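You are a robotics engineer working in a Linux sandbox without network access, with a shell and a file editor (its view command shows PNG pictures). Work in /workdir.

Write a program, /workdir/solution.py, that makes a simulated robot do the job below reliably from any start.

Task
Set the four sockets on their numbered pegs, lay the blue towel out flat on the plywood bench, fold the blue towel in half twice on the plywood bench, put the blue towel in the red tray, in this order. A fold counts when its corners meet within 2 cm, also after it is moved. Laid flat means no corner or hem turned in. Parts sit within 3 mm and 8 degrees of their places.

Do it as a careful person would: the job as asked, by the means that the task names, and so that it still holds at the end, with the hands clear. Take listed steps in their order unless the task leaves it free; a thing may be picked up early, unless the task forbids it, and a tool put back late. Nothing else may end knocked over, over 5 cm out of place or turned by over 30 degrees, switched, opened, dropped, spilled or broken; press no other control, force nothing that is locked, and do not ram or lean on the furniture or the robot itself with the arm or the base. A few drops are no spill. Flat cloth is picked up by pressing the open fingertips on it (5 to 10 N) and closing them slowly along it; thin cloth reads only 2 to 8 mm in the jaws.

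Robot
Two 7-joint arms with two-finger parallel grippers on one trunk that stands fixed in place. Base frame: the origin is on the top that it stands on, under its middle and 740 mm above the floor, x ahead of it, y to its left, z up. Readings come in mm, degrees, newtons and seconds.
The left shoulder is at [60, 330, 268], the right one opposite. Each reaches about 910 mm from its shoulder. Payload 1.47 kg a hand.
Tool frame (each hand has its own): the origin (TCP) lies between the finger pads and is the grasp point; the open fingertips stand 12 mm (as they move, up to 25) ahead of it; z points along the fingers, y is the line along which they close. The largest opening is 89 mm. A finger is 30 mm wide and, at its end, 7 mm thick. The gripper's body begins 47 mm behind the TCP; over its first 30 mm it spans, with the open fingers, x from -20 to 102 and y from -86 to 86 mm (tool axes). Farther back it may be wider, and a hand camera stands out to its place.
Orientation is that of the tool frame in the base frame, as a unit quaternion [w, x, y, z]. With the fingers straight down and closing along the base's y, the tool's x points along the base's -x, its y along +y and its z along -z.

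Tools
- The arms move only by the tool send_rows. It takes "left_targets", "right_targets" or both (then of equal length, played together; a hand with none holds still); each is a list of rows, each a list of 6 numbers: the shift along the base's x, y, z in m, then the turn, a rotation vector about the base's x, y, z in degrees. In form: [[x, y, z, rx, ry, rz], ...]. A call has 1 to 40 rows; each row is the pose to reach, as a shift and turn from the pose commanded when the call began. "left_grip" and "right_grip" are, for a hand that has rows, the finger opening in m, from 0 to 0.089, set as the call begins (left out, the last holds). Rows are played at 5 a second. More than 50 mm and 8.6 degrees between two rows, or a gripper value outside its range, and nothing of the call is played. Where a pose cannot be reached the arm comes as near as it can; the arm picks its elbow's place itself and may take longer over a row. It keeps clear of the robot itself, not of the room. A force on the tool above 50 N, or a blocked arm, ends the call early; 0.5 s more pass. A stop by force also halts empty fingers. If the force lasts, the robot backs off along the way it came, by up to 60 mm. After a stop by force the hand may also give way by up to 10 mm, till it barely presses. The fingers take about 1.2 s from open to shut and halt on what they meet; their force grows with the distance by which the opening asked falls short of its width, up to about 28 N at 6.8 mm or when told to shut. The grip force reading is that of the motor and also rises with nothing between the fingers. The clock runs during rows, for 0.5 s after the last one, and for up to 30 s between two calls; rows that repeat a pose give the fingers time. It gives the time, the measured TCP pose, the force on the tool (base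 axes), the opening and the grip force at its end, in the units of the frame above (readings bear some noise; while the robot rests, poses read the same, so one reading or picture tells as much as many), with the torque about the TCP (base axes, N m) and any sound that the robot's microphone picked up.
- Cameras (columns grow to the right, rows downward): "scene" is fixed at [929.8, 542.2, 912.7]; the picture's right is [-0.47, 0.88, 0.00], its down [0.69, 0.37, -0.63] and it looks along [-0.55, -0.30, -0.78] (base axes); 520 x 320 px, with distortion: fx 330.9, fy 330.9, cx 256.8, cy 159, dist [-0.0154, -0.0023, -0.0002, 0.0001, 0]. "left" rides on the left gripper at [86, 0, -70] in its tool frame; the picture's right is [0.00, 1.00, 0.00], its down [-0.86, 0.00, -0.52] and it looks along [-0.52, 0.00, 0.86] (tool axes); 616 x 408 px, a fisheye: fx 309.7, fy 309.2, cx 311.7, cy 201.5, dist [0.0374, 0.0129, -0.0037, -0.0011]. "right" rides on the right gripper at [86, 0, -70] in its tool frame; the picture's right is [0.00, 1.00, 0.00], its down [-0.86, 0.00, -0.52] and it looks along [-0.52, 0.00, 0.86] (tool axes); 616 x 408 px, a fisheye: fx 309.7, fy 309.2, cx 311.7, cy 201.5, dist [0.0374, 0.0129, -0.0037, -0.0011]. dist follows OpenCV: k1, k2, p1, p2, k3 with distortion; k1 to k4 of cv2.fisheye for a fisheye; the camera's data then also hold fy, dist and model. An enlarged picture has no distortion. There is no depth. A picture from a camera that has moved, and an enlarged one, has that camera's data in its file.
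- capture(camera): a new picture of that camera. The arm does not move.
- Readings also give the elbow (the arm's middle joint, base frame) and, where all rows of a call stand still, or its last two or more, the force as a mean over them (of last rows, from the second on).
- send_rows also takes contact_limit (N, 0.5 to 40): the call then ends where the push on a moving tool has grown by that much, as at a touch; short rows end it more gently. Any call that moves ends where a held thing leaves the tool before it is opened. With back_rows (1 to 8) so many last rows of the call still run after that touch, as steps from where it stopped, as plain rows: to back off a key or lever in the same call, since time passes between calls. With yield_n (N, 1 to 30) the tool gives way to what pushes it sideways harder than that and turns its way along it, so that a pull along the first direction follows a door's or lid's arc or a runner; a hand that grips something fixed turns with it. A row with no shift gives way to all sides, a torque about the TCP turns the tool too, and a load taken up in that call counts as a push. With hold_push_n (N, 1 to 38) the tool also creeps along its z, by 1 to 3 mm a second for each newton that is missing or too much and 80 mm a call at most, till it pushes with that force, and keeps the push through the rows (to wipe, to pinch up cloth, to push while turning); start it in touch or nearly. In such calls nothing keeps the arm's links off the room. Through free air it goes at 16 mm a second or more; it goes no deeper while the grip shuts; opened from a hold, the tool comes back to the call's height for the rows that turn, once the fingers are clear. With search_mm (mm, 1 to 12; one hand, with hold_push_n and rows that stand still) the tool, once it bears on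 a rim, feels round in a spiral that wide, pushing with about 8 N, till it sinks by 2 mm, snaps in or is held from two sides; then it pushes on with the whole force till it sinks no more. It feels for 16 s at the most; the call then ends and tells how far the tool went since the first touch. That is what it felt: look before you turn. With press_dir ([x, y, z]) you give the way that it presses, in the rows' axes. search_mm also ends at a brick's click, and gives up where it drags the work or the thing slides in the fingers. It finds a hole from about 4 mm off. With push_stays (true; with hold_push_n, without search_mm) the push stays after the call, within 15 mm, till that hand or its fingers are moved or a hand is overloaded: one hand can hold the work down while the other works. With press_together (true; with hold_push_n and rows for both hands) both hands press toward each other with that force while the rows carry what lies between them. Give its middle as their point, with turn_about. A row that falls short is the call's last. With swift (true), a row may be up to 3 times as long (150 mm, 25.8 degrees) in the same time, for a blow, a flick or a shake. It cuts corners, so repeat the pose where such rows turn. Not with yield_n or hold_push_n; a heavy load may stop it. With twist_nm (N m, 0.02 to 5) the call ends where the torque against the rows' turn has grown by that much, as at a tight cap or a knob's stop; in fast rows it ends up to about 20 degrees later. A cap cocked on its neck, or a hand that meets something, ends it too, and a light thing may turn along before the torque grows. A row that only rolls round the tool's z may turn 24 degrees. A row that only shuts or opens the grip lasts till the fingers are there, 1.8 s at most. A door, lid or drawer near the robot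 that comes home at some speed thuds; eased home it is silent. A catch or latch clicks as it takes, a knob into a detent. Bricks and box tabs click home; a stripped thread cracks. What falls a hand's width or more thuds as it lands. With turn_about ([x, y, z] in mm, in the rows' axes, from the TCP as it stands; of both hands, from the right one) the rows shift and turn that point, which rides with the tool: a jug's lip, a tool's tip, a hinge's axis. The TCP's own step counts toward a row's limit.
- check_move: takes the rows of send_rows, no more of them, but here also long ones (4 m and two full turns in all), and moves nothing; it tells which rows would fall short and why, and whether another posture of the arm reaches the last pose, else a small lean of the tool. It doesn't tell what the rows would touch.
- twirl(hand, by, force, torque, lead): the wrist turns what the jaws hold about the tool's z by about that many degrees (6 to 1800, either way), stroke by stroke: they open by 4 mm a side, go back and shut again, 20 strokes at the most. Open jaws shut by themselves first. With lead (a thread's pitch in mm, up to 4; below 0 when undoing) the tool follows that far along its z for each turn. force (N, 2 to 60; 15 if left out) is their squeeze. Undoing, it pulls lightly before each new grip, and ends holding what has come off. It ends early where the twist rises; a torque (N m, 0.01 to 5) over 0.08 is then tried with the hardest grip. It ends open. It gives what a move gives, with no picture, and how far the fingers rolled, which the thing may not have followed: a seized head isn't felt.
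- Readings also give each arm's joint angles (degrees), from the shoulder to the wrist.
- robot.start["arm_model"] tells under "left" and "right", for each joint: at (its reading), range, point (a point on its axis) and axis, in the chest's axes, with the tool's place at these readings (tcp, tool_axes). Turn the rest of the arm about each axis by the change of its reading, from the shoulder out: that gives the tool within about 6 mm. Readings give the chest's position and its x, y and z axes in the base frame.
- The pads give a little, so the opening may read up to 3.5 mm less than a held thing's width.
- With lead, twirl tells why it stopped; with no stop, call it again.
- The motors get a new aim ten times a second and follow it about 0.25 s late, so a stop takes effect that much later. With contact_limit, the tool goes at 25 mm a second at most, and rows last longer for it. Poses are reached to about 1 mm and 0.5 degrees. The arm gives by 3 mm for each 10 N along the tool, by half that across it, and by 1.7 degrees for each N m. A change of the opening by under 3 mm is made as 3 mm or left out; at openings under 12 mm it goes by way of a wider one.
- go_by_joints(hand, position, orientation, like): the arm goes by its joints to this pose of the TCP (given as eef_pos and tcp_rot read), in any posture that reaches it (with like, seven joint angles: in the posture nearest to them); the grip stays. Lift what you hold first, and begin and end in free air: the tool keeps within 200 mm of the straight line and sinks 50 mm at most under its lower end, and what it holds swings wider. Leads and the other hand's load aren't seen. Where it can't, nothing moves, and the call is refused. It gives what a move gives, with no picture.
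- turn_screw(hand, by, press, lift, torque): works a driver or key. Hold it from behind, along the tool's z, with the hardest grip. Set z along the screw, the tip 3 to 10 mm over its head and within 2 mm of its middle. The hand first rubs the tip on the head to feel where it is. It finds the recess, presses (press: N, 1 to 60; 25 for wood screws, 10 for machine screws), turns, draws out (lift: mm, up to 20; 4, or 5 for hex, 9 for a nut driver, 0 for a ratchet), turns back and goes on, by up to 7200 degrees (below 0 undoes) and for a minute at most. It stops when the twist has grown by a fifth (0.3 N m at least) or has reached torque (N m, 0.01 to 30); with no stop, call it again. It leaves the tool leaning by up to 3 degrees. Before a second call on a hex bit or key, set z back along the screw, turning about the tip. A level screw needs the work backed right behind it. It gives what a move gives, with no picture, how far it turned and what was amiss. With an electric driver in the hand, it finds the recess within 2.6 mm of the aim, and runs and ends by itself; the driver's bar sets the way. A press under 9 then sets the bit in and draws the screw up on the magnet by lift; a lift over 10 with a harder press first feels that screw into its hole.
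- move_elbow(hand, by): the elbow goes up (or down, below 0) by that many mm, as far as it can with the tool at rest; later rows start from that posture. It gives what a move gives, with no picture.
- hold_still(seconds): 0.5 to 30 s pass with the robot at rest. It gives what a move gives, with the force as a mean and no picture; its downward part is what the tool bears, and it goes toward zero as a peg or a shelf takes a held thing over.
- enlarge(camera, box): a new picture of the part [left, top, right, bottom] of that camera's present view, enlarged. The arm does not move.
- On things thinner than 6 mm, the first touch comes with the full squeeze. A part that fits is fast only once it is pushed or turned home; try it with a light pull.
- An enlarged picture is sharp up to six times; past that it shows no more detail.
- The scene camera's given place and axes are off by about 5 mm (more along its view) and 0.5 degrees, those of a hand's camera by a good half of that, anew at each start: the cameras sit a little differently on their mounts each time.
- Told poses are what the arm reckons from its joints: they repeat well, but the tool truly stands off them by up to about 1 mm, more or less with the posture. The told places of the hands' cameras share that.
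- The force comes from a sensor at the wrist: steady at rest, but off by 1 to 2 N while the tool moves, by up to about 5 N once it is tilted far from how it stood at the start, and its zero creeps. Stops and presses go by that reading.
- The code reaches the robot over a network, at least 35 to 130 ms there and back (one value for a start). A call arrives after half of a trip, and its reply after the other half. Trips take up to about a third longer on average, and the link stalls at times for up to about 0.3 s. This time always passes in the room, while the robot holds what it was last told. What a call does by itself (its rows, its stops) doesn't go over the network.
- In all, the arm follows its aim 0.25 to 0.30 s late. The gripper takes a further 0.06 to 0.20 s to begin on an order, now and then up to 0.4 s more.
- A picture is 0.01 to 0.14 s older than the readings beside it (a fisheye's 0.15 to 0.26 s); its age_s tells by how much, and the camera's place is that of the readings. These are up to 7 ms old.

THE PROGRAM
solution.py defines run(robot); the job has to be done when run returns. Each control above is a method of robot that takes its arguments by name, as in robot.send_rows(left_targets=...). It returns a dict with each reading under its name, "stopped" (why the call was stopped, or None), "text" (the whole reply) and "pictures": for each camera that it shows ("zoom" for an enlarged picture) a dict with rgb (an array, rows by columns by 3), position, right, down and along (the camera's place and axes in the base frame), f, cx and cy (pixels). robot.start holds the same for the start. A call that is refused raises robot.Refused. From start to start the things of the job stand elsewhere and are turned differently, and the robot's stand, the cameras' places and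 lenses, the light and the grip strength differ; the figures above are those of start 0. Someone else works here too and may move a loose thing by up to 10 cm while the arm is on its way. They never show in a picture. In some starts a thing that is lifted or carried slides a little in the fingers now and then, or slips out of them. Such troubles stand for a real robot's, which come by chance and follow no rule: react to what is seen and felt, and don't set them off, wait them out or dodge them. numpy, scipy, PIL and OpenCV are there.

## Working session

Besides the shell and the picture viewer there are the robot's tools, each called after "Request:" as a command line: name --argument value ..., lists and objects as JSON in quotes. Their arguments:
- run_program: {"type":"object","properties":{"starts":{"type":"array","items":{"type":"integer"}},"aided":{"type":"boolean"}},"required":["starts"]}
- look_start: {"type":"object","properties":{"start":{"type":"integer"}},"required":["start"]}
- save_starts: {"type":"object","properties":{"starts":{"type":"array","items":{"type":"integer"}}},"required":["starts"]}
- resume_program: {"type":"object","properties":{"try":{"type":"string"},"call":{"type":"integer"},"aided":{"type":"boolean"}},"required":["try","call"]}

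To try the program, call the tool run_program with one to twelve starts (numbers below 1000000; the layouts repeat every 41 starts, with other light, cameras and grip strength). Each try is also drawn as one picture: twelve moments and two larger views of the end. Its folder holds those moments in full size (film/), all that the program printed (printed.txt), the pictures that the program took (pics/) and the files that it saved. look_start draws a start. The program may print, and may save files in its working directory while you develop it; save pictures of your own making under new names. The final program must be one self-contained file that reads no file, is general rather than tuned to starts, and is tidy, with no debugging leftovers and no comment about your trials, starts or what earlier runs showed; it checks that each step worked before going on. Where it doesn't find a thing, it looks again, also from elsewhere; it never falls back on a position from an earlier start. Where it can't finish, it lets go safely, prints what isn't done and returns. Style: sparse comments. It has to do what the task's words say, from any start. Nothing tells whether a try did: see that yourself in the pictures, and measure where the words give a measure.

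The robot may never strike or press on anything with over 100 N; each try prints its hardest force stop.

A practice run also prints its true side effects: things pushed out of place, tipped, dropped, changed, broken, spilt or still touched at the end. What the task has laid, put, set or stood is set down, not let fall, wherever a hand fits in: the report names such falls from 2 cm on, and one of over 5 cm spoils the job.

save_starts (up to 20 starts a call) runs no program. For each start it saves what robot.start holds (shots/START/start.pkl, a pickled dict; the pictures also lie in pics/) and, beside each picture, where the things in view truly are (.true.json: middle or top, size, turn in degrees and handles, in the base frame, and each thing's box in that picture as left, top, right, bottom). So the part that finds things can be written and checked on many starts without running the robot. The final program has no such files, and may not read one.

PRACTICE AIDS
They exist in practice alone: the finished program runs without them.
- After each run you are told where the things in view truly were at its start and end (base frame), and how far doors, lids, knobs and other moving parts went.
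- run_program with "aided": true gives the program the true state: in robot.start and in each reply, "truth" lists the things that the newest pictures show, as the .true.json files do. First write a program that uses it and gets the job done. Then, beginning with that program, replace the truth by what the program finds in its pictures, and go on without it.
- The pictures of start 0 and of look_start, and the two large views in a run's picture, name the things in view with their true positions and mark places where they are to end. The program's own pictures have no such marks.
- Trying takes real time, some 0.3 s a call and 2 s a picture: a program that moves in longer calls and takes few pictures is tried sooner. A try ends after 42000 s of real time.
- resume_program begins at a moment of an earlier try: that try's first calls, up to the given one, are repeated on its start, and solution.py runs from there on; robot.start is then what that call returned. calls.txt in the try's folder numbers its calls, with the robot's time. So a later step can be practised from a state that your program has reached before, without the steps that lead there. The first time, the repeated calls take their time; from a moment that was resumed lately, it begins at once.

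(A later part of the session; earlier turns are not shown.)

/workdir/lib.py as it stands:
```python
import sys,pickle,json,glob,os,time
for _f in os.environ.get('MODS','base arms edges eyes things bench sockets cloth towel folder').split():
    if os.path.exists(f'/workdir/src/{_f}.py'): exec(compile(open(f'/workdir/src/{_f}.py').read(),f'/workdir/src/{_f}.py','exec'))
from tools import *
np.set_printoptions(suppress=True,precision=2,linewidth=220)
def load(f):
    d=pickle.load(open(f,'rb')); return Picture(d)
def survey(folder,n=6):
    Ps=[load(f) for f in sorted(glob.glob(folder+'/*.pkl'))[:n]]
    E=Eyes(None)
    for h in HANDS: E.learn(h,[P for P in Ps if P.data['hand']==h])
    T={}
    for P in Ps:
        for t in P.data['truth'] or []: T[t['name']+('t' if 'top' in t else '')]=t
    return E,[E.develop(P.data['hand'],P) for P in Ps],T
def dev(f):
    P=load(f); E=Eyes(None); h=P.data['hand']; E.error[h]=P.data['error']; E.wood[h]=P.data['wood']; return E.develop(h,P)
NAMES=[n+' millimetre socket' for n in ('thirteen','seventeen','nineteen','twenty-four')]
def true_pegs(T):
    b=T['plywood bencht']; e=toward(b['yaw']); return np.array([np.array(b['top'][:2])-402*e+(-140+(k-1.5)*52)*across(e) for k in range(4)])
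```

```bash
cd /workdir && cat src/cloth.py; cat exp/full.py exp/e30.py exp/e51.py exp/e63.py exp/e78.py
```

```text
LONG, SHORT = 450.0, 292.0
TRAY = np.array([310.0, 240.0])


class Tip:
    """A corner of an outline, from the stretch of outline round it."""

    def __init__(self, line, index):
        self.xy = line[index]
        self.ways = [line.take(index + sense * np.arange(240), 0, mode="wrap") for sense in (1, -1)]
        arms = [way[4:31] for way in self.ways]
        self.sides = [unit(arm[-8:].mean(0) - arm[:8].mean(0)) for arm in arms]
        self.inward = unit(self.sides[0] + self.sides[1])
        self.angle = (heading(self.sides[1]) - heading(self.sides[0])) % 360
        self.flaw = abs(self.angle - 90) / 4 + max(
            np.abs((arm - self.xy) @ across(side)).max() for arm, side in zip(arms, self.sides))


class Hem:
    """One side of a square corner, as far as it is seen to run straight."""

    def __init__(self, tip, side):
        self.tip, self.way = tip, tip.ways[side]
        k = 25
        while k < 228 and unit(self.way[k + 10] - self.way[k]) @ unit(self.way[k] - tip.xy) > 0.87:
            k += 1
        self.along, self.free = unit(self.way[k] - tip.xy), dist(self.way[k + 3], tip.xy)
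        self.inside = across(self.along) * (1 - 2 * side)

    def place(self, along, inside):
        return self.tip.xy + along * self.along + inside * self.inside

    def shadow(self, picture):
        """How plainly a dark line runs on where the hem leaves the outline, as it does over a lower layer."""
        along, inside = np.meshgrid(self.free + np.arange(6, 90, 1.5), np.arange(-13, 14), indexing="ij")
        points = np.dstack([self.place(along[..., None], inside[..., None]), np.full(along.shape, 3)])
        light = ndimage.gaussian_filter(np.log(picture.sample(points, picture.light.sum(2)) + 1), (3, 1.3))
        cloth = ndimage.minimum_filter(picture.sample(points, clothy(picture).astype(np.uint8)), 5)
        dip = np.clip((light[:, :-14] + light[:, 14:]) / 2 - light[:, 7:-7], -0.06, 0.06)
        return (dip * cloth[:, :-14] * cloth[:, 14:]).mean(0).max()


class Sheet:
    """The towel's outline as seen from above, counter-clockwise in steps of 2 mm."""

    def __init__(self, bench, pictures, near, z=2.0, half=480, step=2.0):
        grid = Grid(near, half, step)
        points = grid.points(z)
        blue, best = np.zeros(grid.shape, np.float32), np.zeros(grid.shape)
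        for picture in pictures:
            cloth = clothy(picture)
            clear = (cloth | woody(picture) | dyed(picture, 0)).astype(np.uint8)
            clear = cv2.morphologyEx(clear, cv2.MORPH_CLOSE, np.ones((7, 7)))
            clear[:235 if picture.model == "fisheye" else None] = 1
            weight = (picture.sample(points, clear.astype(np.float32)) > 0.99) / np.linalg.norm(points - picture.pos, axis=2)
            blue = np.where(weight > best, picture.sample(points, cloth.astype(np.float32)), blue)
            best = np.maximum(best, weight)
        mask = (blue > 0.5) & ~bench.lookup(bench.wall, points)
        mask = cv2.morphologyEx(mask.astype(np.uint8), cv2.MORPH_CLOSE, np.ones((3, 3)))
        contours = cv2.findContours(mask, cv2.RETR_EXTERNAL, cv2.CHAIN_APPROX_NONE)[0]
        contours = [c for c in contours if cv2.contourArea(c) * step ** 2 > 1200 and bench.lookup(bench.top, grid.xy(c)).any()]
        if not contours:
            raise Trouble("the towel is not in sight")
        contour = max(contours, key=cv2.contourArea)[::-1, 0]
        self.picture, self.grid, self.unseen = pictures[-1], grid, ndimage.binary_dilation(best == 0, np.ones((5, 5)), border_value=1)
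        self.hidden = grid.xy(contour[self.unseen[contour[:, 1], contour[:, 0]]])
        line = ndimage.gaussian_filter1d(grid.xy(contour), 1.0, axis=0, mode="wrap")
        line = np.r_[line, line[:1]]
        run = np.r_[0, np.cumsum(np.linalg.norm(np.diff(line, axis=0), axis=1))]
        self.line = np.column_stack([np.interp(np.arange(0, run[-1], 2), run, v) for v in line.T])
        self.polygon = self.line.astype(np.float32)
        self.area = cv2.contourArea(self.polygon)
        box = cv2.boxPoints(cv2.minAreaRect(self.polygon)).astype(float)
        self.box = box if dist(box[0], box[1]) > dist(box[1], box[2]) else np.roll(box, 1, 0)
        self.middle, self.axis = box.mean(0), unit(self.box[1] - self.box[0])

        a, b = (np.roll(self.line, k, 0) - self.line for k in (-14, 14))
        angles = (np.arctan2(b[:, 1], b[:, 0]) - np.arctan2(a[:, 1], a[:, 0])) % (2 * math.pi)
        sharp = (angles == ndimage.minimum_filter1d(angles, 21, mode="wrap")) & (angles < 2.45)
        self.tips = [Tip(self.line, i) for i in np.flatnonzero(sharp)]

    def depth(self, xy):
        """How far inside the outline a point lies."""
        return cv2.pointPolygonTest(self.polygon, (float(xy[0]), float(xy[1])), True)

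    def nearest(self, xy):
        return self.line[np.argmin(np.linalg.norm(self.line - xy, axis=1))]

    def slide(self, seen, *places):
        """By how much the outline round these places lies elsewhere in a later view."""
        near = (spatial.distance.cdist(self.line, places).min(1) < 70) & ~seen.grid.lookup(seen.unseen, self.line)
        if near.sum() < 10:
            raise Trouble("the towel does not lie as expected")
        points, tree = self.line[near], spatial.cKDTree(seen.line)
        shift = np.zeros(2)
        for _ in range(40):
            gaps, nearest = tree.query(points + shift)
            shift += np.average(seen.line[nearest] - points - shift, 0, 1 / (8 + gaps))
        if np.median(gaps) > 4 or np.linalg.norm(shift) > 30:
            raise Trouble("the towel does not lie as expected")
        return shift

    def hems(self, flaw, free):
        """Those that run from sound, plainly seen corners."""
        tips = [tip for tip in self.tips if tip.flaw < flaw and all(dist(tip.xy, xy) > 10 for xy in self.hidden)]
        return [hem for hem in (Hem(tip, side) for tip in tips for side in (0, 1)) if hem.free > free]

    def covered(self, hem, picture):
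        """Whether another hem crosses over this one."""
        return any(dist(h.place(h.free, 0), hem.place(hem.free, 0)) < 30 and h.shadow(picture) > max(0.012, hem.shadow(picture))
                   for h in self.hems(25, 25))

    def ends(self):
        """The tips that reach farthest into the corners of the outline's box; each two share a long side."""
        ways = [unit(unit(c - self.box[i - 1]) + unit(c - self.box[i - 3])) for i, c in enumerate(self.box)]
        return [Tip(self.line, np.argmax(self.line @ way)) for way in ways]

    def corners(self):
        return np.array([tip.xy for tip in self.ends()])

    def frame(self, length, width):
        """The corners of the rectangle of this size that fits best, minding stray corners little."""
        seen, weights = self.corners() @ [1, 1j], np.ones(4)
        ideal = (np.array([-1, 1, 1, -1]) * length + 1j * np.array([-1, -1, 1, 1]) * width) / 2
        for _ in range(20):
            shape = ideal - np.average(ideal, weights=weights)
            turn = (weights * seen * shape.conj()).sum()
            fit = np.average(seen, weights=weights) + shape * turn / abs(turn)
            weights = 1 / (abs(fit - seen) + 4)
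        return np.column_stack([fit.real, fit.imag])

    def misfit(self, length, width):
        """By how much the outline departs from a rectangle of this size."""
        frame = self.frame(length, width)
        local = (self.line - frame.mean(0)) @ np.array([unit(frame[1] - frame[0]), unit(frame[3] - frame[0])]).T
        rim = (abs(local) - [length / 2, width / 2]).max(1)
        return float(max(np.linalg.norm(frame - self.corners(), axis=1).max(), abs(rim).max()))

    def streak(self, xy):
        """How dark the darkest streak round this place is; ridges and stray hems show so."""
        points = np.array([p for p in Grid(xy, 100, 3).points(4).reshape(-1, 3) if dist(p[:2], xy) < 100 and self.depth(p) > 10])
        light = np.log1p(self.picture.sample(points[None], cv2.GaussianBlur(self.picture.light.sum(2), (0, 0), 2)))[0]
        return np.percentile(points @ np.linalg.lstsq(points, light, rcond=None)[0] - light, 97)

    def faults(self):
        """For each corner of the open towel, how far it is from lying flat: up to 1 passes."""
        corners = self.corners()
        short = [LONG - 8, SHORT - 6] * 2 - np.linalg.norm(np.roll(corners, -1, 0) - corners, axis=1)
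        rim = np.abs([cv2.pointPolygonTest(np.float32(corners), xy.tolist(), True) for xy in self.line])
        owners = spatial.distance.cdist(corners, self.line).argmin(0)
        flaws, dents = np.array([(tip.flaw, rim[owners == k].max(initial=0)) for k, tip in enumerate(self.ends())]).T
        return np.max([np.maximum(short, np.roll(short, 1)), dents, 1.2 * flaws], 0) / 13 + (flaws + dents) / 200


class Sight:
    """The line of sight to a hanging corner, and the slopes of its two edges."""

    def __init__(self, picture, mask, tip):
        self.eye, self.ray = picture.pos, unit(tip - picture.pos)
        self.right = at(unit(across(self.ray)), 0)
        self.up = np.cross(self.ray, self.right)
        angles = np.radians(np.arange(-80, 81, 2))
        ring = tip + 22 * (np.outer(np.sin(angles), self.right) + np.outer(np.cos(angles), self.up))
        covered = angles[picture.sample(ring[None], mask)[0] > 0]
        self.slopes = covered[[0, -1]] if len(covered) else np.zeros(2)

    def short(self, tip):
        """Seen edge on, a corner ends too soon."""
        return (self.eye - tip) @ self.up

    def misfit(self, tip):
        short = self.short(tip)
        return [(self.eye - tip) @ self.right / (2 + max(0, short) / 3), short / (9 if short > 0 else 1.5)]


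def low_points(picture, near):
    """The lowest points of the towel that hangs near this place, seen from a little below."""
    blue = cv2.GaussianBlur(picture.tint @ np.float32([-1, 1]), (0, 0), 1)
    dark = -np.log((cv2.GaussianBlur(picture.light[..., 0], (0, 0), 0.7) + 3) / 100)
    likely = (blue + 0.4 * dark > 0.65) & (blue > 0.6)
    likely[240:, abs(np.arange(picture.w) - picture.c[0]) > 95] = False
    core = ndimage.binary_opening(likely & (blue > 0.8), np.ones((3, 3)))
    mask = ndimage.binary_dilation(core, iterations=60, mask=likely).astype(np.uint8)
    upright = Grid((0, picture.pos[2] + 135), (180, 130), 1).points()
    points = at(near, 0) + upright[..., :1] * at(across(unit(picture.pos[:2] - near)), 0) + upright[..., 1:2] * UP
    labels = ndimage.label(picture.sample(points, mask))[0]
    body = labels == 1 + np.argmax(np.bincount(labels.ravel(), minlength=2)[1:])
    if body.sum() < 500 or body[0].any():
        return []
    bottom = np.where(body.any(0), body.argmax(0), 999)
    lows, count = ndimage.label((bottom == ndimage.minimum_filter1d(bottom, 31)) & (bottom < bottom.min() + 35))
    columns = [int(np.median(np.flatnonzero(lows == k + 1))) for k in range(count)]
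    return [Sight(picture, mask, points[bottom[u], u]) for u in sorted(columns, key=lambda u: bottom[u])[:3]]


class Tail:
    """The square corner that best explains some sights: its tip, a point just inside it and the heading of its plane."""

    def __init__(self, views, near):
        def fit(sights):
            def misfit(tip):
                return np.r_[np.ravel([s.misfit(tip) for s in sights]), (tip[:2] - near[:2]) / 80]

            return optimize.least_squares(misfit, near, loss="soft_l1"), sights

        found, sights = min(map(fit, itertools.product(*views)), key=lambda f: f[0].cost + f[0].x[2] / 15)
        self.tip, self.doubt = found.x, found.cost
        tilts = range(-40, 41, 8)
        guesses = np.array(list(itertools.product(range(0, 180, 5), tilts, tilts, (29, 37, 45))))
        turns, half = Rotation.from_euler("ZXY", guesses[:, :3], degrees=True), np.radians(guesses[:, 3])
        hems = np.array([turns.apply(np.c_[side * np.sin(half), 0 * half, np.cos(half)]) for side in (1, -1)])
        cost = (((guesses[:, 1:] - [0, 0, 45]) / [15, 15, 8]) ** 2).sum(1)
        for s in sights:
            slopes = np.sort(np.arctan2(hems @ s.right, hems @ s.up), axis=0).T
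            errors = slopes - (s.slopes if s.short(self.tip) < 6 else slopes.mean(1, keepdims=True))
            cost += 3 * np.log1p((errors / 0.2) ** 2).sum(1)
        best = np.argmin(cost)
        self.plane, self.hold = guesses[best, 0], self.tip + 19 * unit(hems[:, best].sum(0))
        self.guess, self.cost = guesses[best], cost[best]


class Tray:
    """The rectangle that best parts red from plywood."""

    def __init__(self, pictures, near):
        grid = Grid(near, 360, 3)
        red = sum(p.sample(grid.points(24), dyed(p, 0).astype(np.float32) - woody(p)) for p in pictures)
        offsets = Grid((0, 0), 225, 3).points()[..., :2]
        best = -math.inf
        for yaw in range(0, 180, 2):
            self.middle, self.yaw = np.zeros(2), yaw
            gap = self.gap(offsets)
            score = cv2.filter2D(red, -1, -np.sign(gap) * np.where(abs(gap) < 20, 1, 0.2 * (gap < 0)))
            if score.max() > best:
                best, found = score.max(), (grid.xy(np.unravel_index(score.argmax(), score.shape)[::-1]), yaw)
        self.middle, self.yaw = found
        self.sure = best > 1500

    def gap(self, xy):
        """How far outside the rim these points lie."""
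        e = toward(self.yaw)
        return (abs((xy - self.middle) @ np.array([e, across(e)]).T) - TRAY / 2).max(-1)
TMAX = 780
def run(robot):
    W = Worker(robot)
    try:
        SocketSetter(W).set_all()
        log(f"[{W.arms.now['t']} #{_n[0]}] STEP sockets done")
        TowelFolder(W).do_all()
        log("STEP DONE")
    except (Trouble, SystemError) as e:
        log("TROUBLE end", e); print("TROUBLE", e)
    log("END", W.arms.now["t"])
def _step(cls, *names):
    for name in names:
        def w(f, name=name):
            def g(self, *a, **k):
                log(f"[{self.arms.now['t']} #{_n[0]}] STEP {name}")
                try:
                    return f(self, *a, **k)
                except Trouble as e:
                    log(f"[{self.arms.now['t']} #{_n[0]}] TROUBLE in {name}: {e}"); raise
            return g
        setattr(cls, name, w(cls.__dict__[name]))
_step(TowelFolder, "gather", "take_peak", "spread", "fold", "stow"); _step(ClothHands, "catch", "unpinch", "flatten", "smooth")
def _watch(cls, *names):
    for name in names:
        def w(f, name=name):
            def g(self, *a, **k):
                try:
                    return f(self, *a, **k)
                except Trouble as e:
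                    log(f"[{self.arms.now['t']} #{_n[0]}] TROUBLE in {name}: {e}"); raise
            return g
        setattr(cls, name, w(cls.__dict__[name]))
_watch(TowelFolder, "look"); _watch(ClothHands, "take"); _watch(SocketSetter, "step")
_look3 = TowelFolder.look
def _look4(self):
    if self.arms.now["t"] > TMAX: raise SystemError("late")
    return _look3(self)
TowelFolder.look = _look4
TMAX = 9999
_ho = ClothHands.hoist
def _ho2(self, *a, **k):
    r = _ho(self, *a, **k); A = self.arms; snap(A, (*self.line()[0], a[0] / 2), 280); gaps(A, "   HANG"); return r
ClothHands.hoist = _ho2
_f1 = _fmt
def _fmt(v):
    if isinstance(v, Tail): return f"Tail({v.tip.round()} d{v.doubt:.1f} {v.guess} c{v.cost:.0f})"
    return _f1(v)
trace(ClothHands, "find_tail", "tauten", "level", args=False)
_ft = ClothHands.find_tail
def _ft2(self, *a):
    r = _ft(self, *a)
    if truth(self.arms, "towel"): C = corners(self.arms); log("    TAIL", C[np.argsort(C[:, 2])[:2]].astype(int).tolist(), "hold z", max(self.arms.aim[h][2] for h in HANDS).round())
    return r
ClothHands.find_tail = _ft2
def _after(cls, name, z=30, half=260):
    f = cls.__dict__[name]
    def g(self, *a, **k):
        try:
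            return f(self, *a, **k)
        finally:
            A = self.arms; snap(A, (*corners(A).mean(0)[:2], z) if truth(A, "towel") else (380, 0, z), half); gaps(A, "   " + name)
    setattr(cls, name, g)
_after(ClothHands, "turn_over"); _after(TowelFolder, "find_pairs")
_fp = TowelFolder.find_pairs
def _fp2(self, place):
    log("   pairs planned", place.near, place.far); _fp(self, place); log("   pairs found", place.near, place.far)
TowelFolder.find_pairs = _fp2
trace(TowelFolder, "find_edge"); _after(ClothHands, "bite"); _after(TowelFolder, "carry")
_g0 = gaps
_P = []
def gaps(A, tag=""):
    _g0(A, tag)
    if truth(A, "towel"):
        C = corners(A)[:, :2]; c = np.array(truth(A, "towel")[0]["centre"][:2])
        if dist(C[0], C[2]) < 70 and _P:
            s = _P[0].sense; n = toward(heading(c - C.mean(0)) + s * 33); out = -s * across(n)
            log("   REL (out,n) nearUp nearLow farLow farUp", ((C[_P[1]] - C.mean(0)) @ np.array([out, n]).T).round().astype(int).tolist(), "MAX", round(spatial.distance.pdist(corners(A)).max()))
_fp3 = TowelFolder.find_pairs
def _fp4(self, place):
    _fp3(self, place); C = corners(self.arms); far = sorted(np.argsort(C[:, :2] @ place.out)[:2], key=lambda i: C[i, 2]); order = [3 - far[1], 3 - far[0], far[0], far[1]]
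    _P[:] = [place, order]; B = np.array([place.out, place.n]).T
    log("   REL once near", ((C[order[:2], :2] - place.near) @ B).round().tolist(), "far", ((C[order[2:], :2] - place.far) @ B).round().tolist())
TowelFolder.find_pairs = _fp4
_rel = ClothHands.release
def _rel2(self, hands, *a):
    if a:
        A = self.arms; snap(A, tips_of(A.aim[hands[0]]), 150); gaps(A, "   prerelease")
    return _rel(self, hands, *a)
ClothHands.release = _rel2
_so = ClothHands.slip_out
def _so2(self, hand):
    A = self.arms; snap(A, tips_of(A.aim[hand]), 220); gaps(A, "   preslip"); return _so(self, hand)
ClothHands.slip_out = _so2
trace(Sheet, "streak"); trace(TowelFolder, "well_folded", args=False)
```

```bash
cd /workdir && python3 sum.py 132; cat looks.py; cat tmp/sk.py; cat tmp/pk.py; cat v.sh; cat cn.py
```

```text
132_start116 S@179 #34:24% GM unpinch #44:98%/f0.8 smooth #45:93%/f1.0 fold #49:26%/m4/g[8,13,10,13,8,8] stow #53:26%/m5/g[13,11,14,10,7,2] DONE END 572.1
132_start117 S@146 #30:24% GM unpinch #44:97%/f0.6 smooth #45:94%/f0.9 fold #49:26%/m6/g[6,9,12,14,9,14] stow #53:26%/m5/g[10,6,11,13,9,12] DONE END 544.0
132_start118 S@206 #37:27% GM M M M M M unpinch #76:97%/f1.0 flatten #78:96%/f0.6 smooth #79:93%/f0.8 fold !end late! END 874.9
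132_start119 S@137 #27:26% GM M unpinch #44:96%/f1.9 spread unpinch #47:95%/f1.9 flatten #49:98%/f0.6 smooth #50:95%/f0.5 fold #54:27%/m11/g[29,15,34,13,20,19] GM M !a move was cut short: stopped in row 7 (right ha! GM M unpinch !end late! END 973.2
132_start121 S@196 #36:25% GM M unpinch #50:93%/f4.4 spread unpinch #53:93%/f3.1 spread unpinch #56:99%/f0.6 fold #60:26%/m5/g[6,9,17,7,9,14] stow #64:26%/m6/g[13,10,11,13,5,5] DONE END 741.4
132_start122 S@197 #33:24% GM unpinch #46:98%/f0.5 smooth #47:94%/f0.9 fold #51:26%/m3/g[8,16,14,9,4,16] stow #55:26%/m6/g[12,10,14,3,9,10] DONE END 588.1
132_start123 S@156 #29:28% GM M M unpinch #53:66% GM unpinch #66:92%/f5.6 spread unpinch #69:93%/f2.9 spread unpinch #72:90%/f6.3 GM unpinch !end late! END 928.6
132_start124 S@135 #29:24% GM unpinch #42:94%/f2.9 flatten #44:96%/f0.8 smooth #45:92%/f1.7 flatten #47:91%/f2.3 spread unpinch #51:98%/f1.5 flatten #53:97%/f2.3 flatten #55:97%/f2.3 spread unpinch #58:99%/f0.8 fold #62:26%/m4/g[6,11,6,10,8,4] stow #66:26%/m5/g[7,17,17,6,5,13] DONE END 741.7
132_start126 S@127 #29:23% GM M unpinch #43:98%/f1.3 flatten #45:98%/f1.4 spread unpinch #48:98%/f1.2 flatten #50:98%/f0.9 smooth #51:93%/f1.1 fold #55:26%/m10/g[31,15,32,17,18,18] GM unpinch #68:79% GM !T slipped! GM unpinch !end late! END 1047.1
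132_start127 S@145 #27:27% GM M M M unpinch #53:81% GM M unpinch !end late! END 788.2
132_start128 S@117 #27:25% GM unpinch #40:89%/f1.9 flatten #42:90%/f1.8 spread unpinch #45:98%/f0.8 fold #49:26%/m5/g[9,8,7,14,7,7] stow #53:26%/m5/g[10,15,16,12,7,8] DONE END 572.4
132_start129 !socket 13! END 264.0
import sys,re,os
from lib import *
# looks.py run... : top-down rectified views at every LOOK
ims=[];lab=[]
for d in sys.argv[2:]:
    d,_,sel=d.partition(':'); d=d if d.startswith('runs') else 'runs/'+d.replace('_','_start')
    for n in (sel.split(',') if sel else re.findall(r'#(\d+)\] LOOK',open(d+'/log.txt').read())):
        P=dev(glob.glob(f'{d}/{int(n):03d}_*.pkl')[0]); t=[t for t in P.data['truth'] or [] if 'towel' in t['name']]
        m=np.argwhere(clothy(P)[:240]&(P.light[:240,:,2]>70))[:,::-1]
        c=np.array(t[0]['centre'])[:2] if t else P.on_plane(np.median(m,0),0)[:2]
        H=float(os.environ.get('H',310)); G=Grid(c,H,H/248); im=bgr(P.sample(G.points(2),P.rgb))
        if os.environ.get('K'):
            m=P.sample(G.points(2),clothy(P).astype(np.uint8))>0; g=im.astype(np.float32).sum(2); g/=np.median(g[m]); im//=2; im[m]=np.clip((g[m]-0.7)/0.5*255,0,255)[:,None]
        for k,q in enumerate(t[0]['own_corners'] if t else []):
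            u=G.cells(q).round().astype(int); cv2.circle(im,tuple(u.tolist()),3,(0,255,255),1)
        im=np.ascontiguousarray(im[::-1])
        for k,q in enumerate(t[0]['own_corners'] if t else []):
            u=G.cells(q).round().astype(int); cv2.putText(im,str(k),(int(u[0])+6,int(im.shape[0]-u[1])),0,0.6,(0,255,255),1)
        ims.append(im); lab.append(d.split('_start')[1]+' #'+n)
cols=int(sys.argv[1]); mont(ims,'tmp/m.png',cols,min(400,1600//cols),lab)
import sys; sys.path.insert(0,'/workdir')
from lib import *
ims=[];lab=[]
for a in sys.argv[1:]:
    r,ns=a.split(':')
    for n in ns.split(','):
        f=glob.glob(f'/workdir/runs/{r.replace("_","_start")}/{int(n):03d}_*.pkl')[0]
        P=load(f); ims.append(bgr(P.rgb)); lab.append(f'{r}:{n}')
        print(r,n,P.data['tcp'],P.data['aim'][3:].round(1),[(t['name'][:9],t.get('middle') or t.get('centre'),t.get('yaw'),{k:v for k,v in t.items() if k not in('name','middle','centre','yaw','box','size')}) for t in P.data['truth'] if 'socket' in t['name']])
mont(ims,'/workdir/tmp/m.png',3,520,lab)
import sys,re,os; sys.path.insert(0,'/workdir')
from lib import *
ims=[];lab=[]
for d in sys.argv[2:]:
    d,_,sel=d.partition(':'); d='/workdir/runs/'+d.replace('_','_start')
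    for n in sel.split(','):
        P=dev(glob.glob(f'{d}/{int(n):03d}_*.pkl')[0]); t=[t for t in P.data['truth'] or [] if 'towel' in t['name']][0]
        C=np.array(t['own_corners']); c=C.mean(0); H=float(os.environ.get('H',70)); c[:2]+=0.5*H*unit(np.array(t['centre'][:2])-c[:2])
        G=Grid(c[:2],H,H/200); im=bgr(P.sample(G.points(c[2]),P.rgb)); im=np.clip(im*(170/np.median(im.max(2))),0,255).astype(np.uint8)
        im=np.ascontiguousarray(im[::-1])
        for k,q in enumerate(C):
            u=G.cells(q).round().astype(int); u=(int(u[0]),int(im.shape[0]-1-u[1])); cv2.circle(im,u,2,(0,255,255),1); cv2.putText(im,str(int(q[2])),(u[0]+3,u[1]),0,0.35,(0,255,255),1)
        ims.append(im); lab.append(d.split('_start')[1]+' #'+n+' gap %d'%spatial.distance.pdist(C).max())
cols=int(sys.argv[1]); mont(ims,'/workdir/tmp/m.png',cols,min(400,1600//cols),lab)
#!/bin/bash
cd /workdir; G=${G:-"LOOK|T \[|lay|STEP|TROUB|imposs|: 0"} W=${W:-170} ./lg.sh; d=$(ls -d runs/* | tail -1); rm -f tmp/m.png; python3 tools.py tmp/m.png ${1:-3} ${2:-440} $d/pics/*zoom.png 2>/dev/null
import sys,re
# cn.py run pattern : call numbers at log lines matching pattern
for a in sys.argv[2:]:
    d='runs/'+a.replace('_','_start'); C=[l.split() for l in open(d+'/calls.txt')]
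    out=[]
    for l in open(d+'/log.txt'):
        if re.search(sys.argv[1],l) and l.startswith('['):
            t=float(l[1:].split()[0]); out.append((l.split('] ')[1].strip()[:16], max(int(c[0]) for c in C if float(c[1])<=t+0.01), t))
    print(a,out[:6])
```

```bash
cd /workdir && H=300 python3 looks.py 4 132_123:53,66,69,72 132_127:53 132_126:68,43,48 132_121:50,53 132_124:42,53 132_119:44,47 132_128:40,42
```

```text
(no output)
```

View /workdir/tmp/m.png

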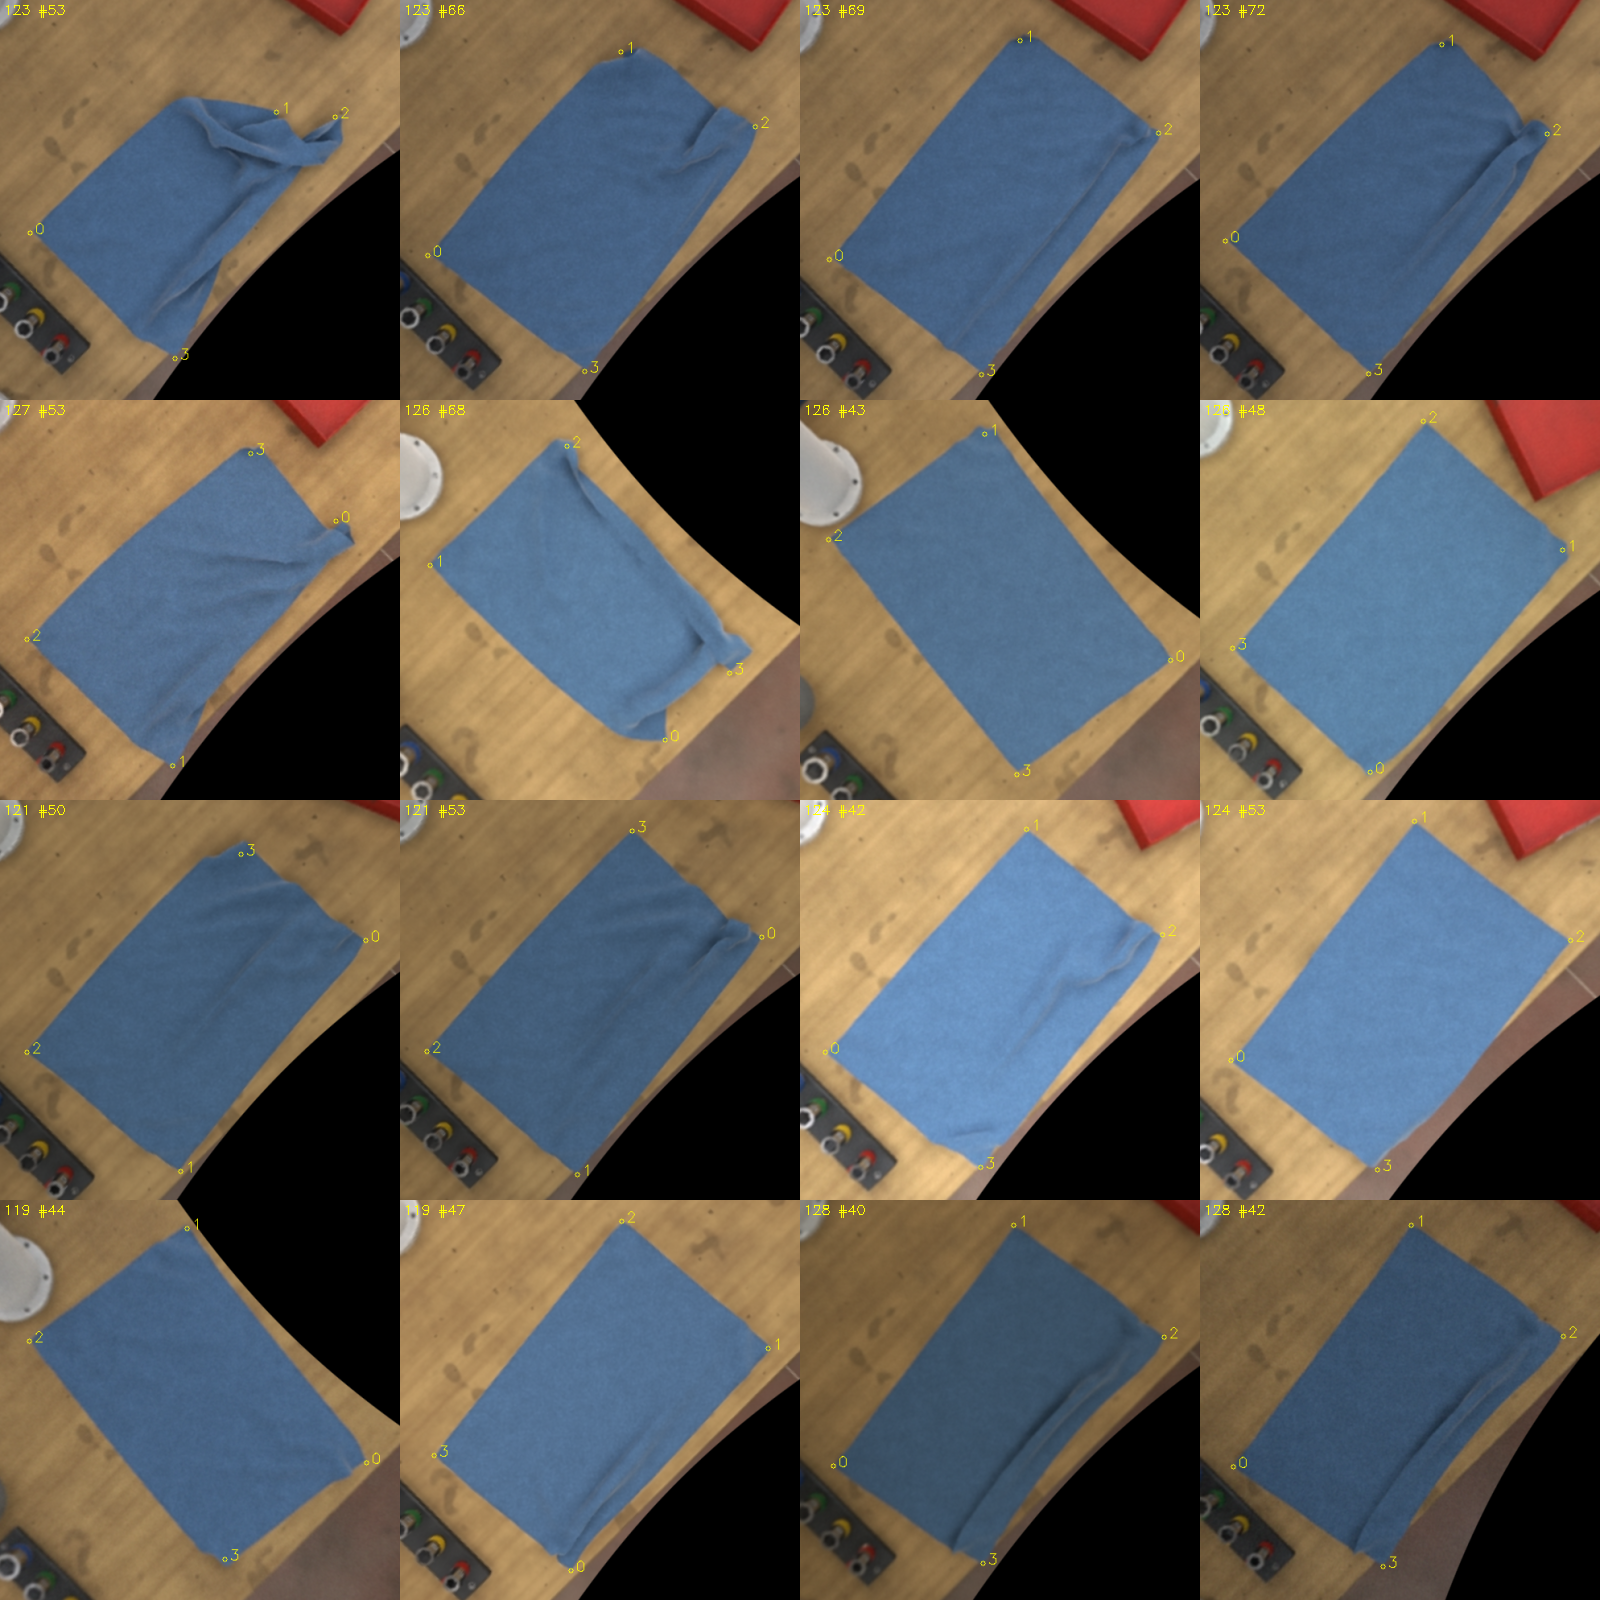

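```bash
cd /workdir && grep -n -E "STEP|LOOK|lay|HANG|TROUB|tauten|hoist|unpinch" runs/132_start123/log.txt | cut -c1-230 | sed -n 1,140p
```

```text
70:[156.4 #21] STEP sockets done
81:[190.6 #29] LOOK Sheet(area 27.7 box 248x214 hid 0 ([497.  68.] a124 f20) ([566. 200.] a82 f9) ([424. 235.] a120 f13) ([287.  66.] a99 f6)) misfit [189, 104, 78] faults [17.5 17.5 22.7 22.7]
86:[200.2 #30] STEP gather
87:[200.2 #30] STEP catch
97:[230.9 #33] STEP catch
111:[290.6 #39 cpu1.3] lay  -> Land([300. 120.] 80 n [-1.   0.2])
112:[290.6 #39] STEP take_peak
117:[298.1 #40] STEP catch
126:[347.3 #43 cpu1.3] lay  -> Land([300. 120.] 80 n [-1.   0.2])
127:[347.3 #43] STEP take_peak
132:[355.4 #44] STEP catch
146:[419.1 #50 cpu1.3] lay  -> Land([300. 120.] 80 n [-1.   0.2])
147:[419.1 #50] STEP take_peak
164:[453.1 #52 cpu0.0] tauten  -> 404.41
165:[453.1 #52 cpu0.1] hoist  -> None
167:   HANG T [[380, -45, 81], [362, 353, 207], [344, 399, 340], [426, -24, 286]] 0.16 346.0 01,23,03,12,02,13: [418, 434, 211, 142, 515, 390]
168:[463.5 #52 cpu1.0] lay  -> Land([460.   0.] 50 n [ 0.8 -0.6])
169:[463.5 #52] STEP unpinch
176:[484.0 #53] LOOK Sheet(area 66.1 box 443x282 hid 0 ([ 359. -213.] a92 f4) ([606. 139.] a40 f26) ([149. -27.] a89 f4)) misfit [144, 123, 134] faults [11.4 11.3  2.3  3.8]
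191:[512.3 #54] STEP gather
192:[512.3 #54] STEP catch
207:[560.5 #60] STEP catch
216:[608.4 #63 cpu1.2] lay  -> Land([300. 120.] 80 n [-1.   0.2])
217:[608.4 #63] STEP take_peak
232:[641.2 #65 cpu0.0] tauten  -> 393.90
233:[641.2 #65 cpu0.1] hoist  -> None
235:   HANG T [[408, -65, 77], [320, 357, 115], [345, 392, 331], [428, -21, 283]] 0.21 352.0 01,23,03,12,02,13: [433, 424, 212, 220, 527, 428]
236:[651.8 #65 cpu1.0] lay  -> Land([460.   0.] 50 n [ 0.8 -0.6])
237:[651.8 #65] STEP unpinch
244:[667.2 #66] LOOK Sheet(area 91.7 box 448x291 hid 0 ([ 357. -209.] a97 f5) ([613. 150.] a95 f6) ([434. 269.] a124 f13) ([130. -37.] a86 f6)) misfit [60, 102, 156] faults [5.6 1.9 0.9 5.5]
246:[667.2 #66] STEP spread
262:[692.2 #68 cpu0.0] tauten  -> 392.02
263:[692.2 #68 cpu0.1] hoist  -> None
265:   HANG T [[305, -193, 76], [549, 168, 82], [599, 156, 290], [351, -195, 287]] 0.18 318.0 01,23,03,12,02,13: [436, 430, 216, 214, 504, 462]
266:[704.3 #68 cpu1.1] lay  -> Land([460.   0.] 50 n [ 0.8 -0.6])
267:[704.3 #68] STEP unpinch
273:[719.5 #69] LOOK Sheet(area 92.9 box 452x284 hid 0 ([633. 155.] a95 f4) ([430. 301.] a103 f12) ([148. -30.] a87 f5) ([ 368. -200.] a91 f4)) misfit [31, 92, 137] faults [2.9 0.9 0.7 2.9]
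276:[719.5 #69] STEP spread
292:[744.5 #71 cpu0.0] tauten  -> 394.16
293:[744.5 #71 cpu0.1] hoist  -> None
295:   HANG T [[319, -166, 78], [585, 184, 109], [614, 161, 286], [361, -189, 292]] 0.19 328.0 01,23,03,12,02,13: [441, 432, 219, 181, 487, 472]
296:[755.6 #71 cpu1.0] lay  -> Land([460.   0.] 50 n [ 0.8 -0.6])
297:[755.6 #71] STEP unpinch
304:[770.0 #72] LOOK Sheet(area 89.6 box 451x291 hid 0 ([621. 169.] a79 f16) ([477. 295.] a104 f11) ([150.  -3.] a87 f4) ([ 360. -198.] a95 f3)) misfit [46, 101, 162] faults [6.2 1.1 1.  6.3]
314:[787.4 #73] STEP gather
315:[787.4 #73] STEP catch
325:[821.6 #76] STEP catch
334:[867.3 #79 cpu1.1] lay  -> Land([300. 140.] 80 n [-1.   0.2])
335:[867.3 #79] STEP take_peak
356:[910.2 #81 cpu0.0] tauten  -> 394.64
357:[910.2 #81 cpu0.1] hoist  -> None
359:   HANG T [[379, 415, 119], [370, -13, 56], [392, 5, 283], [344, 412, 336]] 0.16 357.0 01,23,03,12,02,13: [433, 413, 220, 229, 442, 510]
360:[920.7 #81 cpu1.0] lay  -> Land([460.   0.] 50 n [ 0.8 -0.6])
361:[920.7 #81] STEP unpinch
366:TROUBLE end late
```

```bash
cd /workdir && cat src/dbg.py src/dbg2.py; cat lib.py
```

```text
import pickle, time
np.set_printoptions(suppress=True, precision=1, linewidth=250)
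_n = [0]
_log = open("log.txt", "a")
def log(*a):
    print(*a, file=_log, flush=True)
def keep(name, obj):
    _n[0] += 1
    if isinstance(obj, Picture):
        obj = obj.data
    pickle.dump(obj, open(f"{_n[0]:03d}_{name}.pkl", "wb"))
def truth(A, word):
    return [t for t in A.now.get("truth", []) if word in t["name"]]
def brief(A, hand, tag=""):
    log(tag, hand[0], "t", A.now["t"], A.pos(hand), A.aim[hand][3:].round(), "F", A.force(hand), "w", A.width(hand), A.now[hand+"_grip_force"], "q", A.joints(hand).round().astype(int), "ez", A.now[hand+"_elbow"][2])
def towel_truth(A, tag=""):
    for t in truth(A, "towel"):
        log(tag, "towel", np.array(t["own_corners"]).astype(int).tolist(), t["lies_open"], t["top_z"])
def snap(A, centre=(380, 120, 50), half=330, name="s"):
    if not hasattr(A, "scene0"):
        A.scene0 = Picture(A.robot.start["pictures"]["scene"]) if "scene" in A.robot.start.get("pictures", {}) else Picture(A.robot.capture(camera="scene")["pictures"]["scene"])
    p = A.scene0
    uv = p.project(np.array(centre, float)); r = half * p.f[0] / dist(centre, p.pos)
    z = A.note(A.robot.enlarge(camera="scene", box=[int(k) for k in (max(0, uv[0]-r), max(0, uv[1]-r), min(p.w, uv[0]+r), min(p.h, uv[1]+r))]))
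    towel_truth(A, name)
    return z
def corners(A):
    return np.array(truth(A, "towel")[0]["own_corners"])
def bench_xy(A, u, v):
    b = [t for t in A.robot.start["truth"] if "bench" in t["name"]][0]
    e = toward(b["yaw"])
    return np.array(b["top"][:2]) + u*e + v*across(e)
_take = Eyes.take
def _keep_take(self, hand, box=None):
    P = _take(self, hand, box); A = self.arms
    if hand == "scene":
        keep("scene", dict(P.data, truth=A.now.get("truth"), hand=hand, t=A.now["t"], error=self.error.get(hand), wood=self.wood.get(hand))); return P
    keep(hand + ("_zoom" if box else ""), dict(P.data, truth=A.now.get("truth"), tcp=A.pos(hand), aim=A.aim[hand].copy(), hand=hand, width=A.width(hand), t=A.now["t"], error=self.error.get(hand), wood=self.wood.get(hand)))
    return P
Eyes.take = _keep_take
def _fmt(v):
    if isinstance(v, Socket): return f"S{v.k}({v.foot.round(1)} tilt {v.tilt:.1f} yaw {v.yaw():.1f})"
    if isinstance(v, Rail): return f"Rail({v.middle.round(1)} {v.yaw:.1f} {v.lift:.1f})"
    if isinstance(v, (Picture,)): return "P"
    if isinstance(v, np.ndarray): return str(v.round(1)) if v.size < 13 else "arr"
    if isinstance(v, (list, tuple)): return "(" + ", ".join(_fmt(x) for x in v[:8]) + ")"
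    if isinstance(v, dict): return "{" + ", ".join(f"{k}: {_fmt(x)}" for k, x in v.items()) + "}"
    if isinstance(v, float): return f"{v:.2f}"
    return str(v)[:110] if isinstance(v, (str, int, bool, np.generic, type(None))) else type(v).__name__
_A = []
def trace(cls, *names, args=True):
    for name in names:
        def wrap_(f, name=name):
            def g(*a, **k):
                t0 = time.process_time()
                r = f(*a, **k)
                log(f"[{_A[0].now['t'] if _A else 0} #{_n[0]} cpu{time.process_time()-t0:.1f}] {name}", _fmt(a[1:]) if args else "", "->", _fmt(r))
                return r
            return g
        f = cls.__dict__[name]
        setattr(cls, name, staticmethod(wrap_(f.__func__)) if isinstance(f, staticmethod) else wrap_(f))
_init = Arms.__init__
def _init2(self, robot):
    _A.append(self); _init(self, robot)
    self.robot = _Spy(robot)
_why = [""]
class _Spy:
    def __init__(self, robot): self._r = robot
    def __getattr__(self, k): return getattr(self._r, k)
    def check_move(self, **k):
        r = self._r.check_move(**k); t = r["text"]; _why[0] = t[t.find("(") + 1:][:70].replace("\n", " "); return r
Arms.__init__ = _init2
_send = Arms.send
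def _send2(self, tracks, grips=None, **o):
    r = _send(self, tracks, grips, **o)
    if r or o or grips:
        for h in tracks: brief(self, h, f"   {'HALT ' + r[:150] if r else ''} {grips or ''} {o or ''}")
    for h in tracks:
        if self.now[h + "_elbow"][2] < 330: log("LOW ELBOW", h, self.now[h + "_elbow"], self.joints(h))
    return r
Arms.send = _send2
_possible = Arms.possible
def _possible2(self, ways):
    r = _possible(self, ways)
    if not r: log("   impossible", {h: _fmt(w[-1]) for h, w in ways.items()}, _why[0])
    return r
Arms.possible = _possible2
trace(SocketSetter, "choose", "held", "look_from", "locate")
trace(Socket, "find"); trace(Rail, "refined", args=False)
def gaps(A, tag=""):
    if not truth(A, "towel"): return
    C = corners(A); log(tag, "T", C.astype(int).tolist(), truth(A, "towel")[0]["lies_open"], truth(A, "towel")[0]["top_z"], "01,23,03,12,02,13:", [round(dist(C[i], C[j])) for i, j in ((0, 1), (2, 3), (0, 3), (1, 2), (0, 2), (1, 3))])
_f0 = _fmt
def _fmt(v):
    if isinstance(v, Tip): return f"Tip({v.xy.round()} a{v.angle:.0f} f{v.flaw:.0f})"
    if isinstance(v, Sheet): return f"Sheet(area {v.area / 1314:.1f} box {dist(*v.box[:2]):.0f}x{dist(*v.box[1:3]):.0f} hid {len(v.hidden)} {' '.join(_fmt(t)[3:] for t in v.tips)})"
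    if isinstance(v, Hem): return f"Hem({v.tip.xy.round()} {heading(v.along):.0f} free {v.free:.0f})"
    if isinstance(v, Overhang): return f"Over({v.keeper} skew {v.skew} edge {v.edge.round()} near {v.near.round()} far {v.far.round()})"
    if isinstance(v, Landing): return f"Land({v.end.round()} {v.angle} n {v.n.round(1)})"
    if isinstance(v, Tray): return f"Tray({v.middle.round()} {v.yaw} {v.sure})"
    return _f0(v)
_look = TowelFolder.look
def _look2(self):
    s = _look(self); log(f"[{self.arms.now['t']} #{_n[0]}] LOOK", _fmt(s), "misfit", [round(s.misfit(*d)) for d in ((450, 292), (292, 225), (225, 146))], "faults", s.faults().round(1)); gaps(self.arms); return s
TowelFolder.look = _look2
_tray = Tray.__init__
def _tray2(self, *a):
    _tray(self, *a); log("TRAY", _fmt(self), [(t["top"], t["yaw"]) for t in truth(_A[0], "tray") if "top" in t])
Tray.__init__ = _tray2
SNAP = [True]
def _snapper(cls, name, z=80):
    f = cls.__dict__[name]
    def g(self, *a, **k):
        r = f(self, *a, **k)
        if SNAP[0]: snap(self.arms, (*self.centre, z), 380)
        return r
    setattr(cls, name, g)
trace(ClothHands, "lay", "take", "hoist", args=False); trace(Arms, "unwind")
_ov = TowelFolder.overhead
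def _ov2(self, xy, z):
    r = _ov(self, xy, z)
    if z == 260: log(f"[{self.arms.now['t']} #{_n[0]} cpu0] peek"); gaps(self.arms, "   PEEK")
    return r
TowelFolder.overhead = _ov2
import os
def start_towel(robot, plan=True):
    W = Worker(robot); B = W.bench; F = TowelFolder(W)
    for h in HANDS: W.arms.withdraw(h, 120)
    W.arms.note(robot.capture(camera="scene"))
    b = [t for t in W.arms.now["truth"] if "bench" in t["name"]][0]; e = toward(b["yaw"])
    cam = robot.capture(camera="scene")["pictures"]["scene"]["position"]
    name = "/workdir/tmp/state_%d_%d_%d.pkl" % tuple(cam)
    B.rail = Rail(np.array(b["top"][:2]) - 402 * e - 140 * across(e), b["yaw"] + 90)
    B.sockets = {k: Socket(k, at(B.rail.peg(k), 12)) for k in range(4)}
    if os.path.exists(name):
        bench, eyes, lens, tray = pickle.load(open(name, "rb"))
        B.__dict__.update(bench); W.eyes.error, W.eyes.wood = eyes; W.eyes.lens = {h: Picture(d) for h, d in lens.items()}
        F.tray = Tray.__new__(Tray); F.tray.__dict__.update(tray); F.hands.map_room(F.tray)
        C = corners(W.arms)[:, :2]; F.near, F.axis = C.mean(0), toward(90)
        if plan: F.plan_folds()
        return F
    F.begin()
    pickle.dump(({k: v for k, v in B.__dict__.items() if isinstance(v, np.ndarray)}, (W.eyes.error, W.eyes.wood), {h: p.data for h, p in W.eyes.lens.items()}, F.tray.__dict__), open(name, "wb"))
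    return F
def raw(A, hand, half=45, point=None):
    rot = A.rot(hand); q = rot.inv().apply((tips_of(A.aim[hand]) if point is None else point) - A.pos(hand)) - CAMERA_AT
    c = CAMERA_AXES @ q; r = math.hypot(*c[:2]); uv = c[:2] / r * math.atan2(r, c[2]) * 312 + [310, 202]; k = min(200, max(52, half * 310 / np.linalg.norm(q)))
    uv = np.clip(uv, k, [616 - k, 408 - k])
    if A.moving: A.wait(0.5)
    A.note(A.robot.enlarge(camera=hand, box=[int(v) for v in (uv[0] - k, uv[1] - k, uv[0] + k, uv[1] + k)]))
def quick(robot):
    W = Worker(robot); H = ClothHands(W); return W.arms, H
import sys,pickle,json,glob,os,time
for _f in os.environ.get('MODS','base arms edges eyes things bench sockets cloth towel folder').split():
    if os.path.exists(f'/workdir/src/{_f}.py'): exec(compile(open(f'/workdir/src/{_f}.py').read(),f'/workdir/src/{_f}.py','exec'))
from tools import *
np.set_printoptions(suppress=True,precision=2,linewidth=220)
def load(f):
    d=pickle.load(open(f,'rb')); return Picture(d)
def survey(folder,n=6):
    Ps=[load(f) for f in sorted(glob.glob(folder+'/*.pkl'))[:n]]
    E=Eyes(None)
    for h in HANDS: E.learn(h,[P for P in Ps if P.data['hand']==h])
    T={}
    for P in Ps:
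        for t in P.data['truth'] or []: T[t['name']+('t' if 'top' in t else '')]=t
    return E,[E.develop(P.data['hand'],P) for P in Ps],T
def dev(f):
    P=load(f); E=Eyes(None); h=P.data['hand']; E.error[h]=P.data['error']; E.wood[h]=P.data['wood']; return E.develop(h,P)
NAMES=[n+' millimetre socket' for n in ('thirteen','seventeen','nineteen','twenty-four')]
def true_pegs(T):
    b=T['plywood bencht']; e=toward(b['yaw']); return np.array([np.array(b['top'][:2])-402*e+(-140+(k-1.5)*52)*across(e) for k in range(4)])
```

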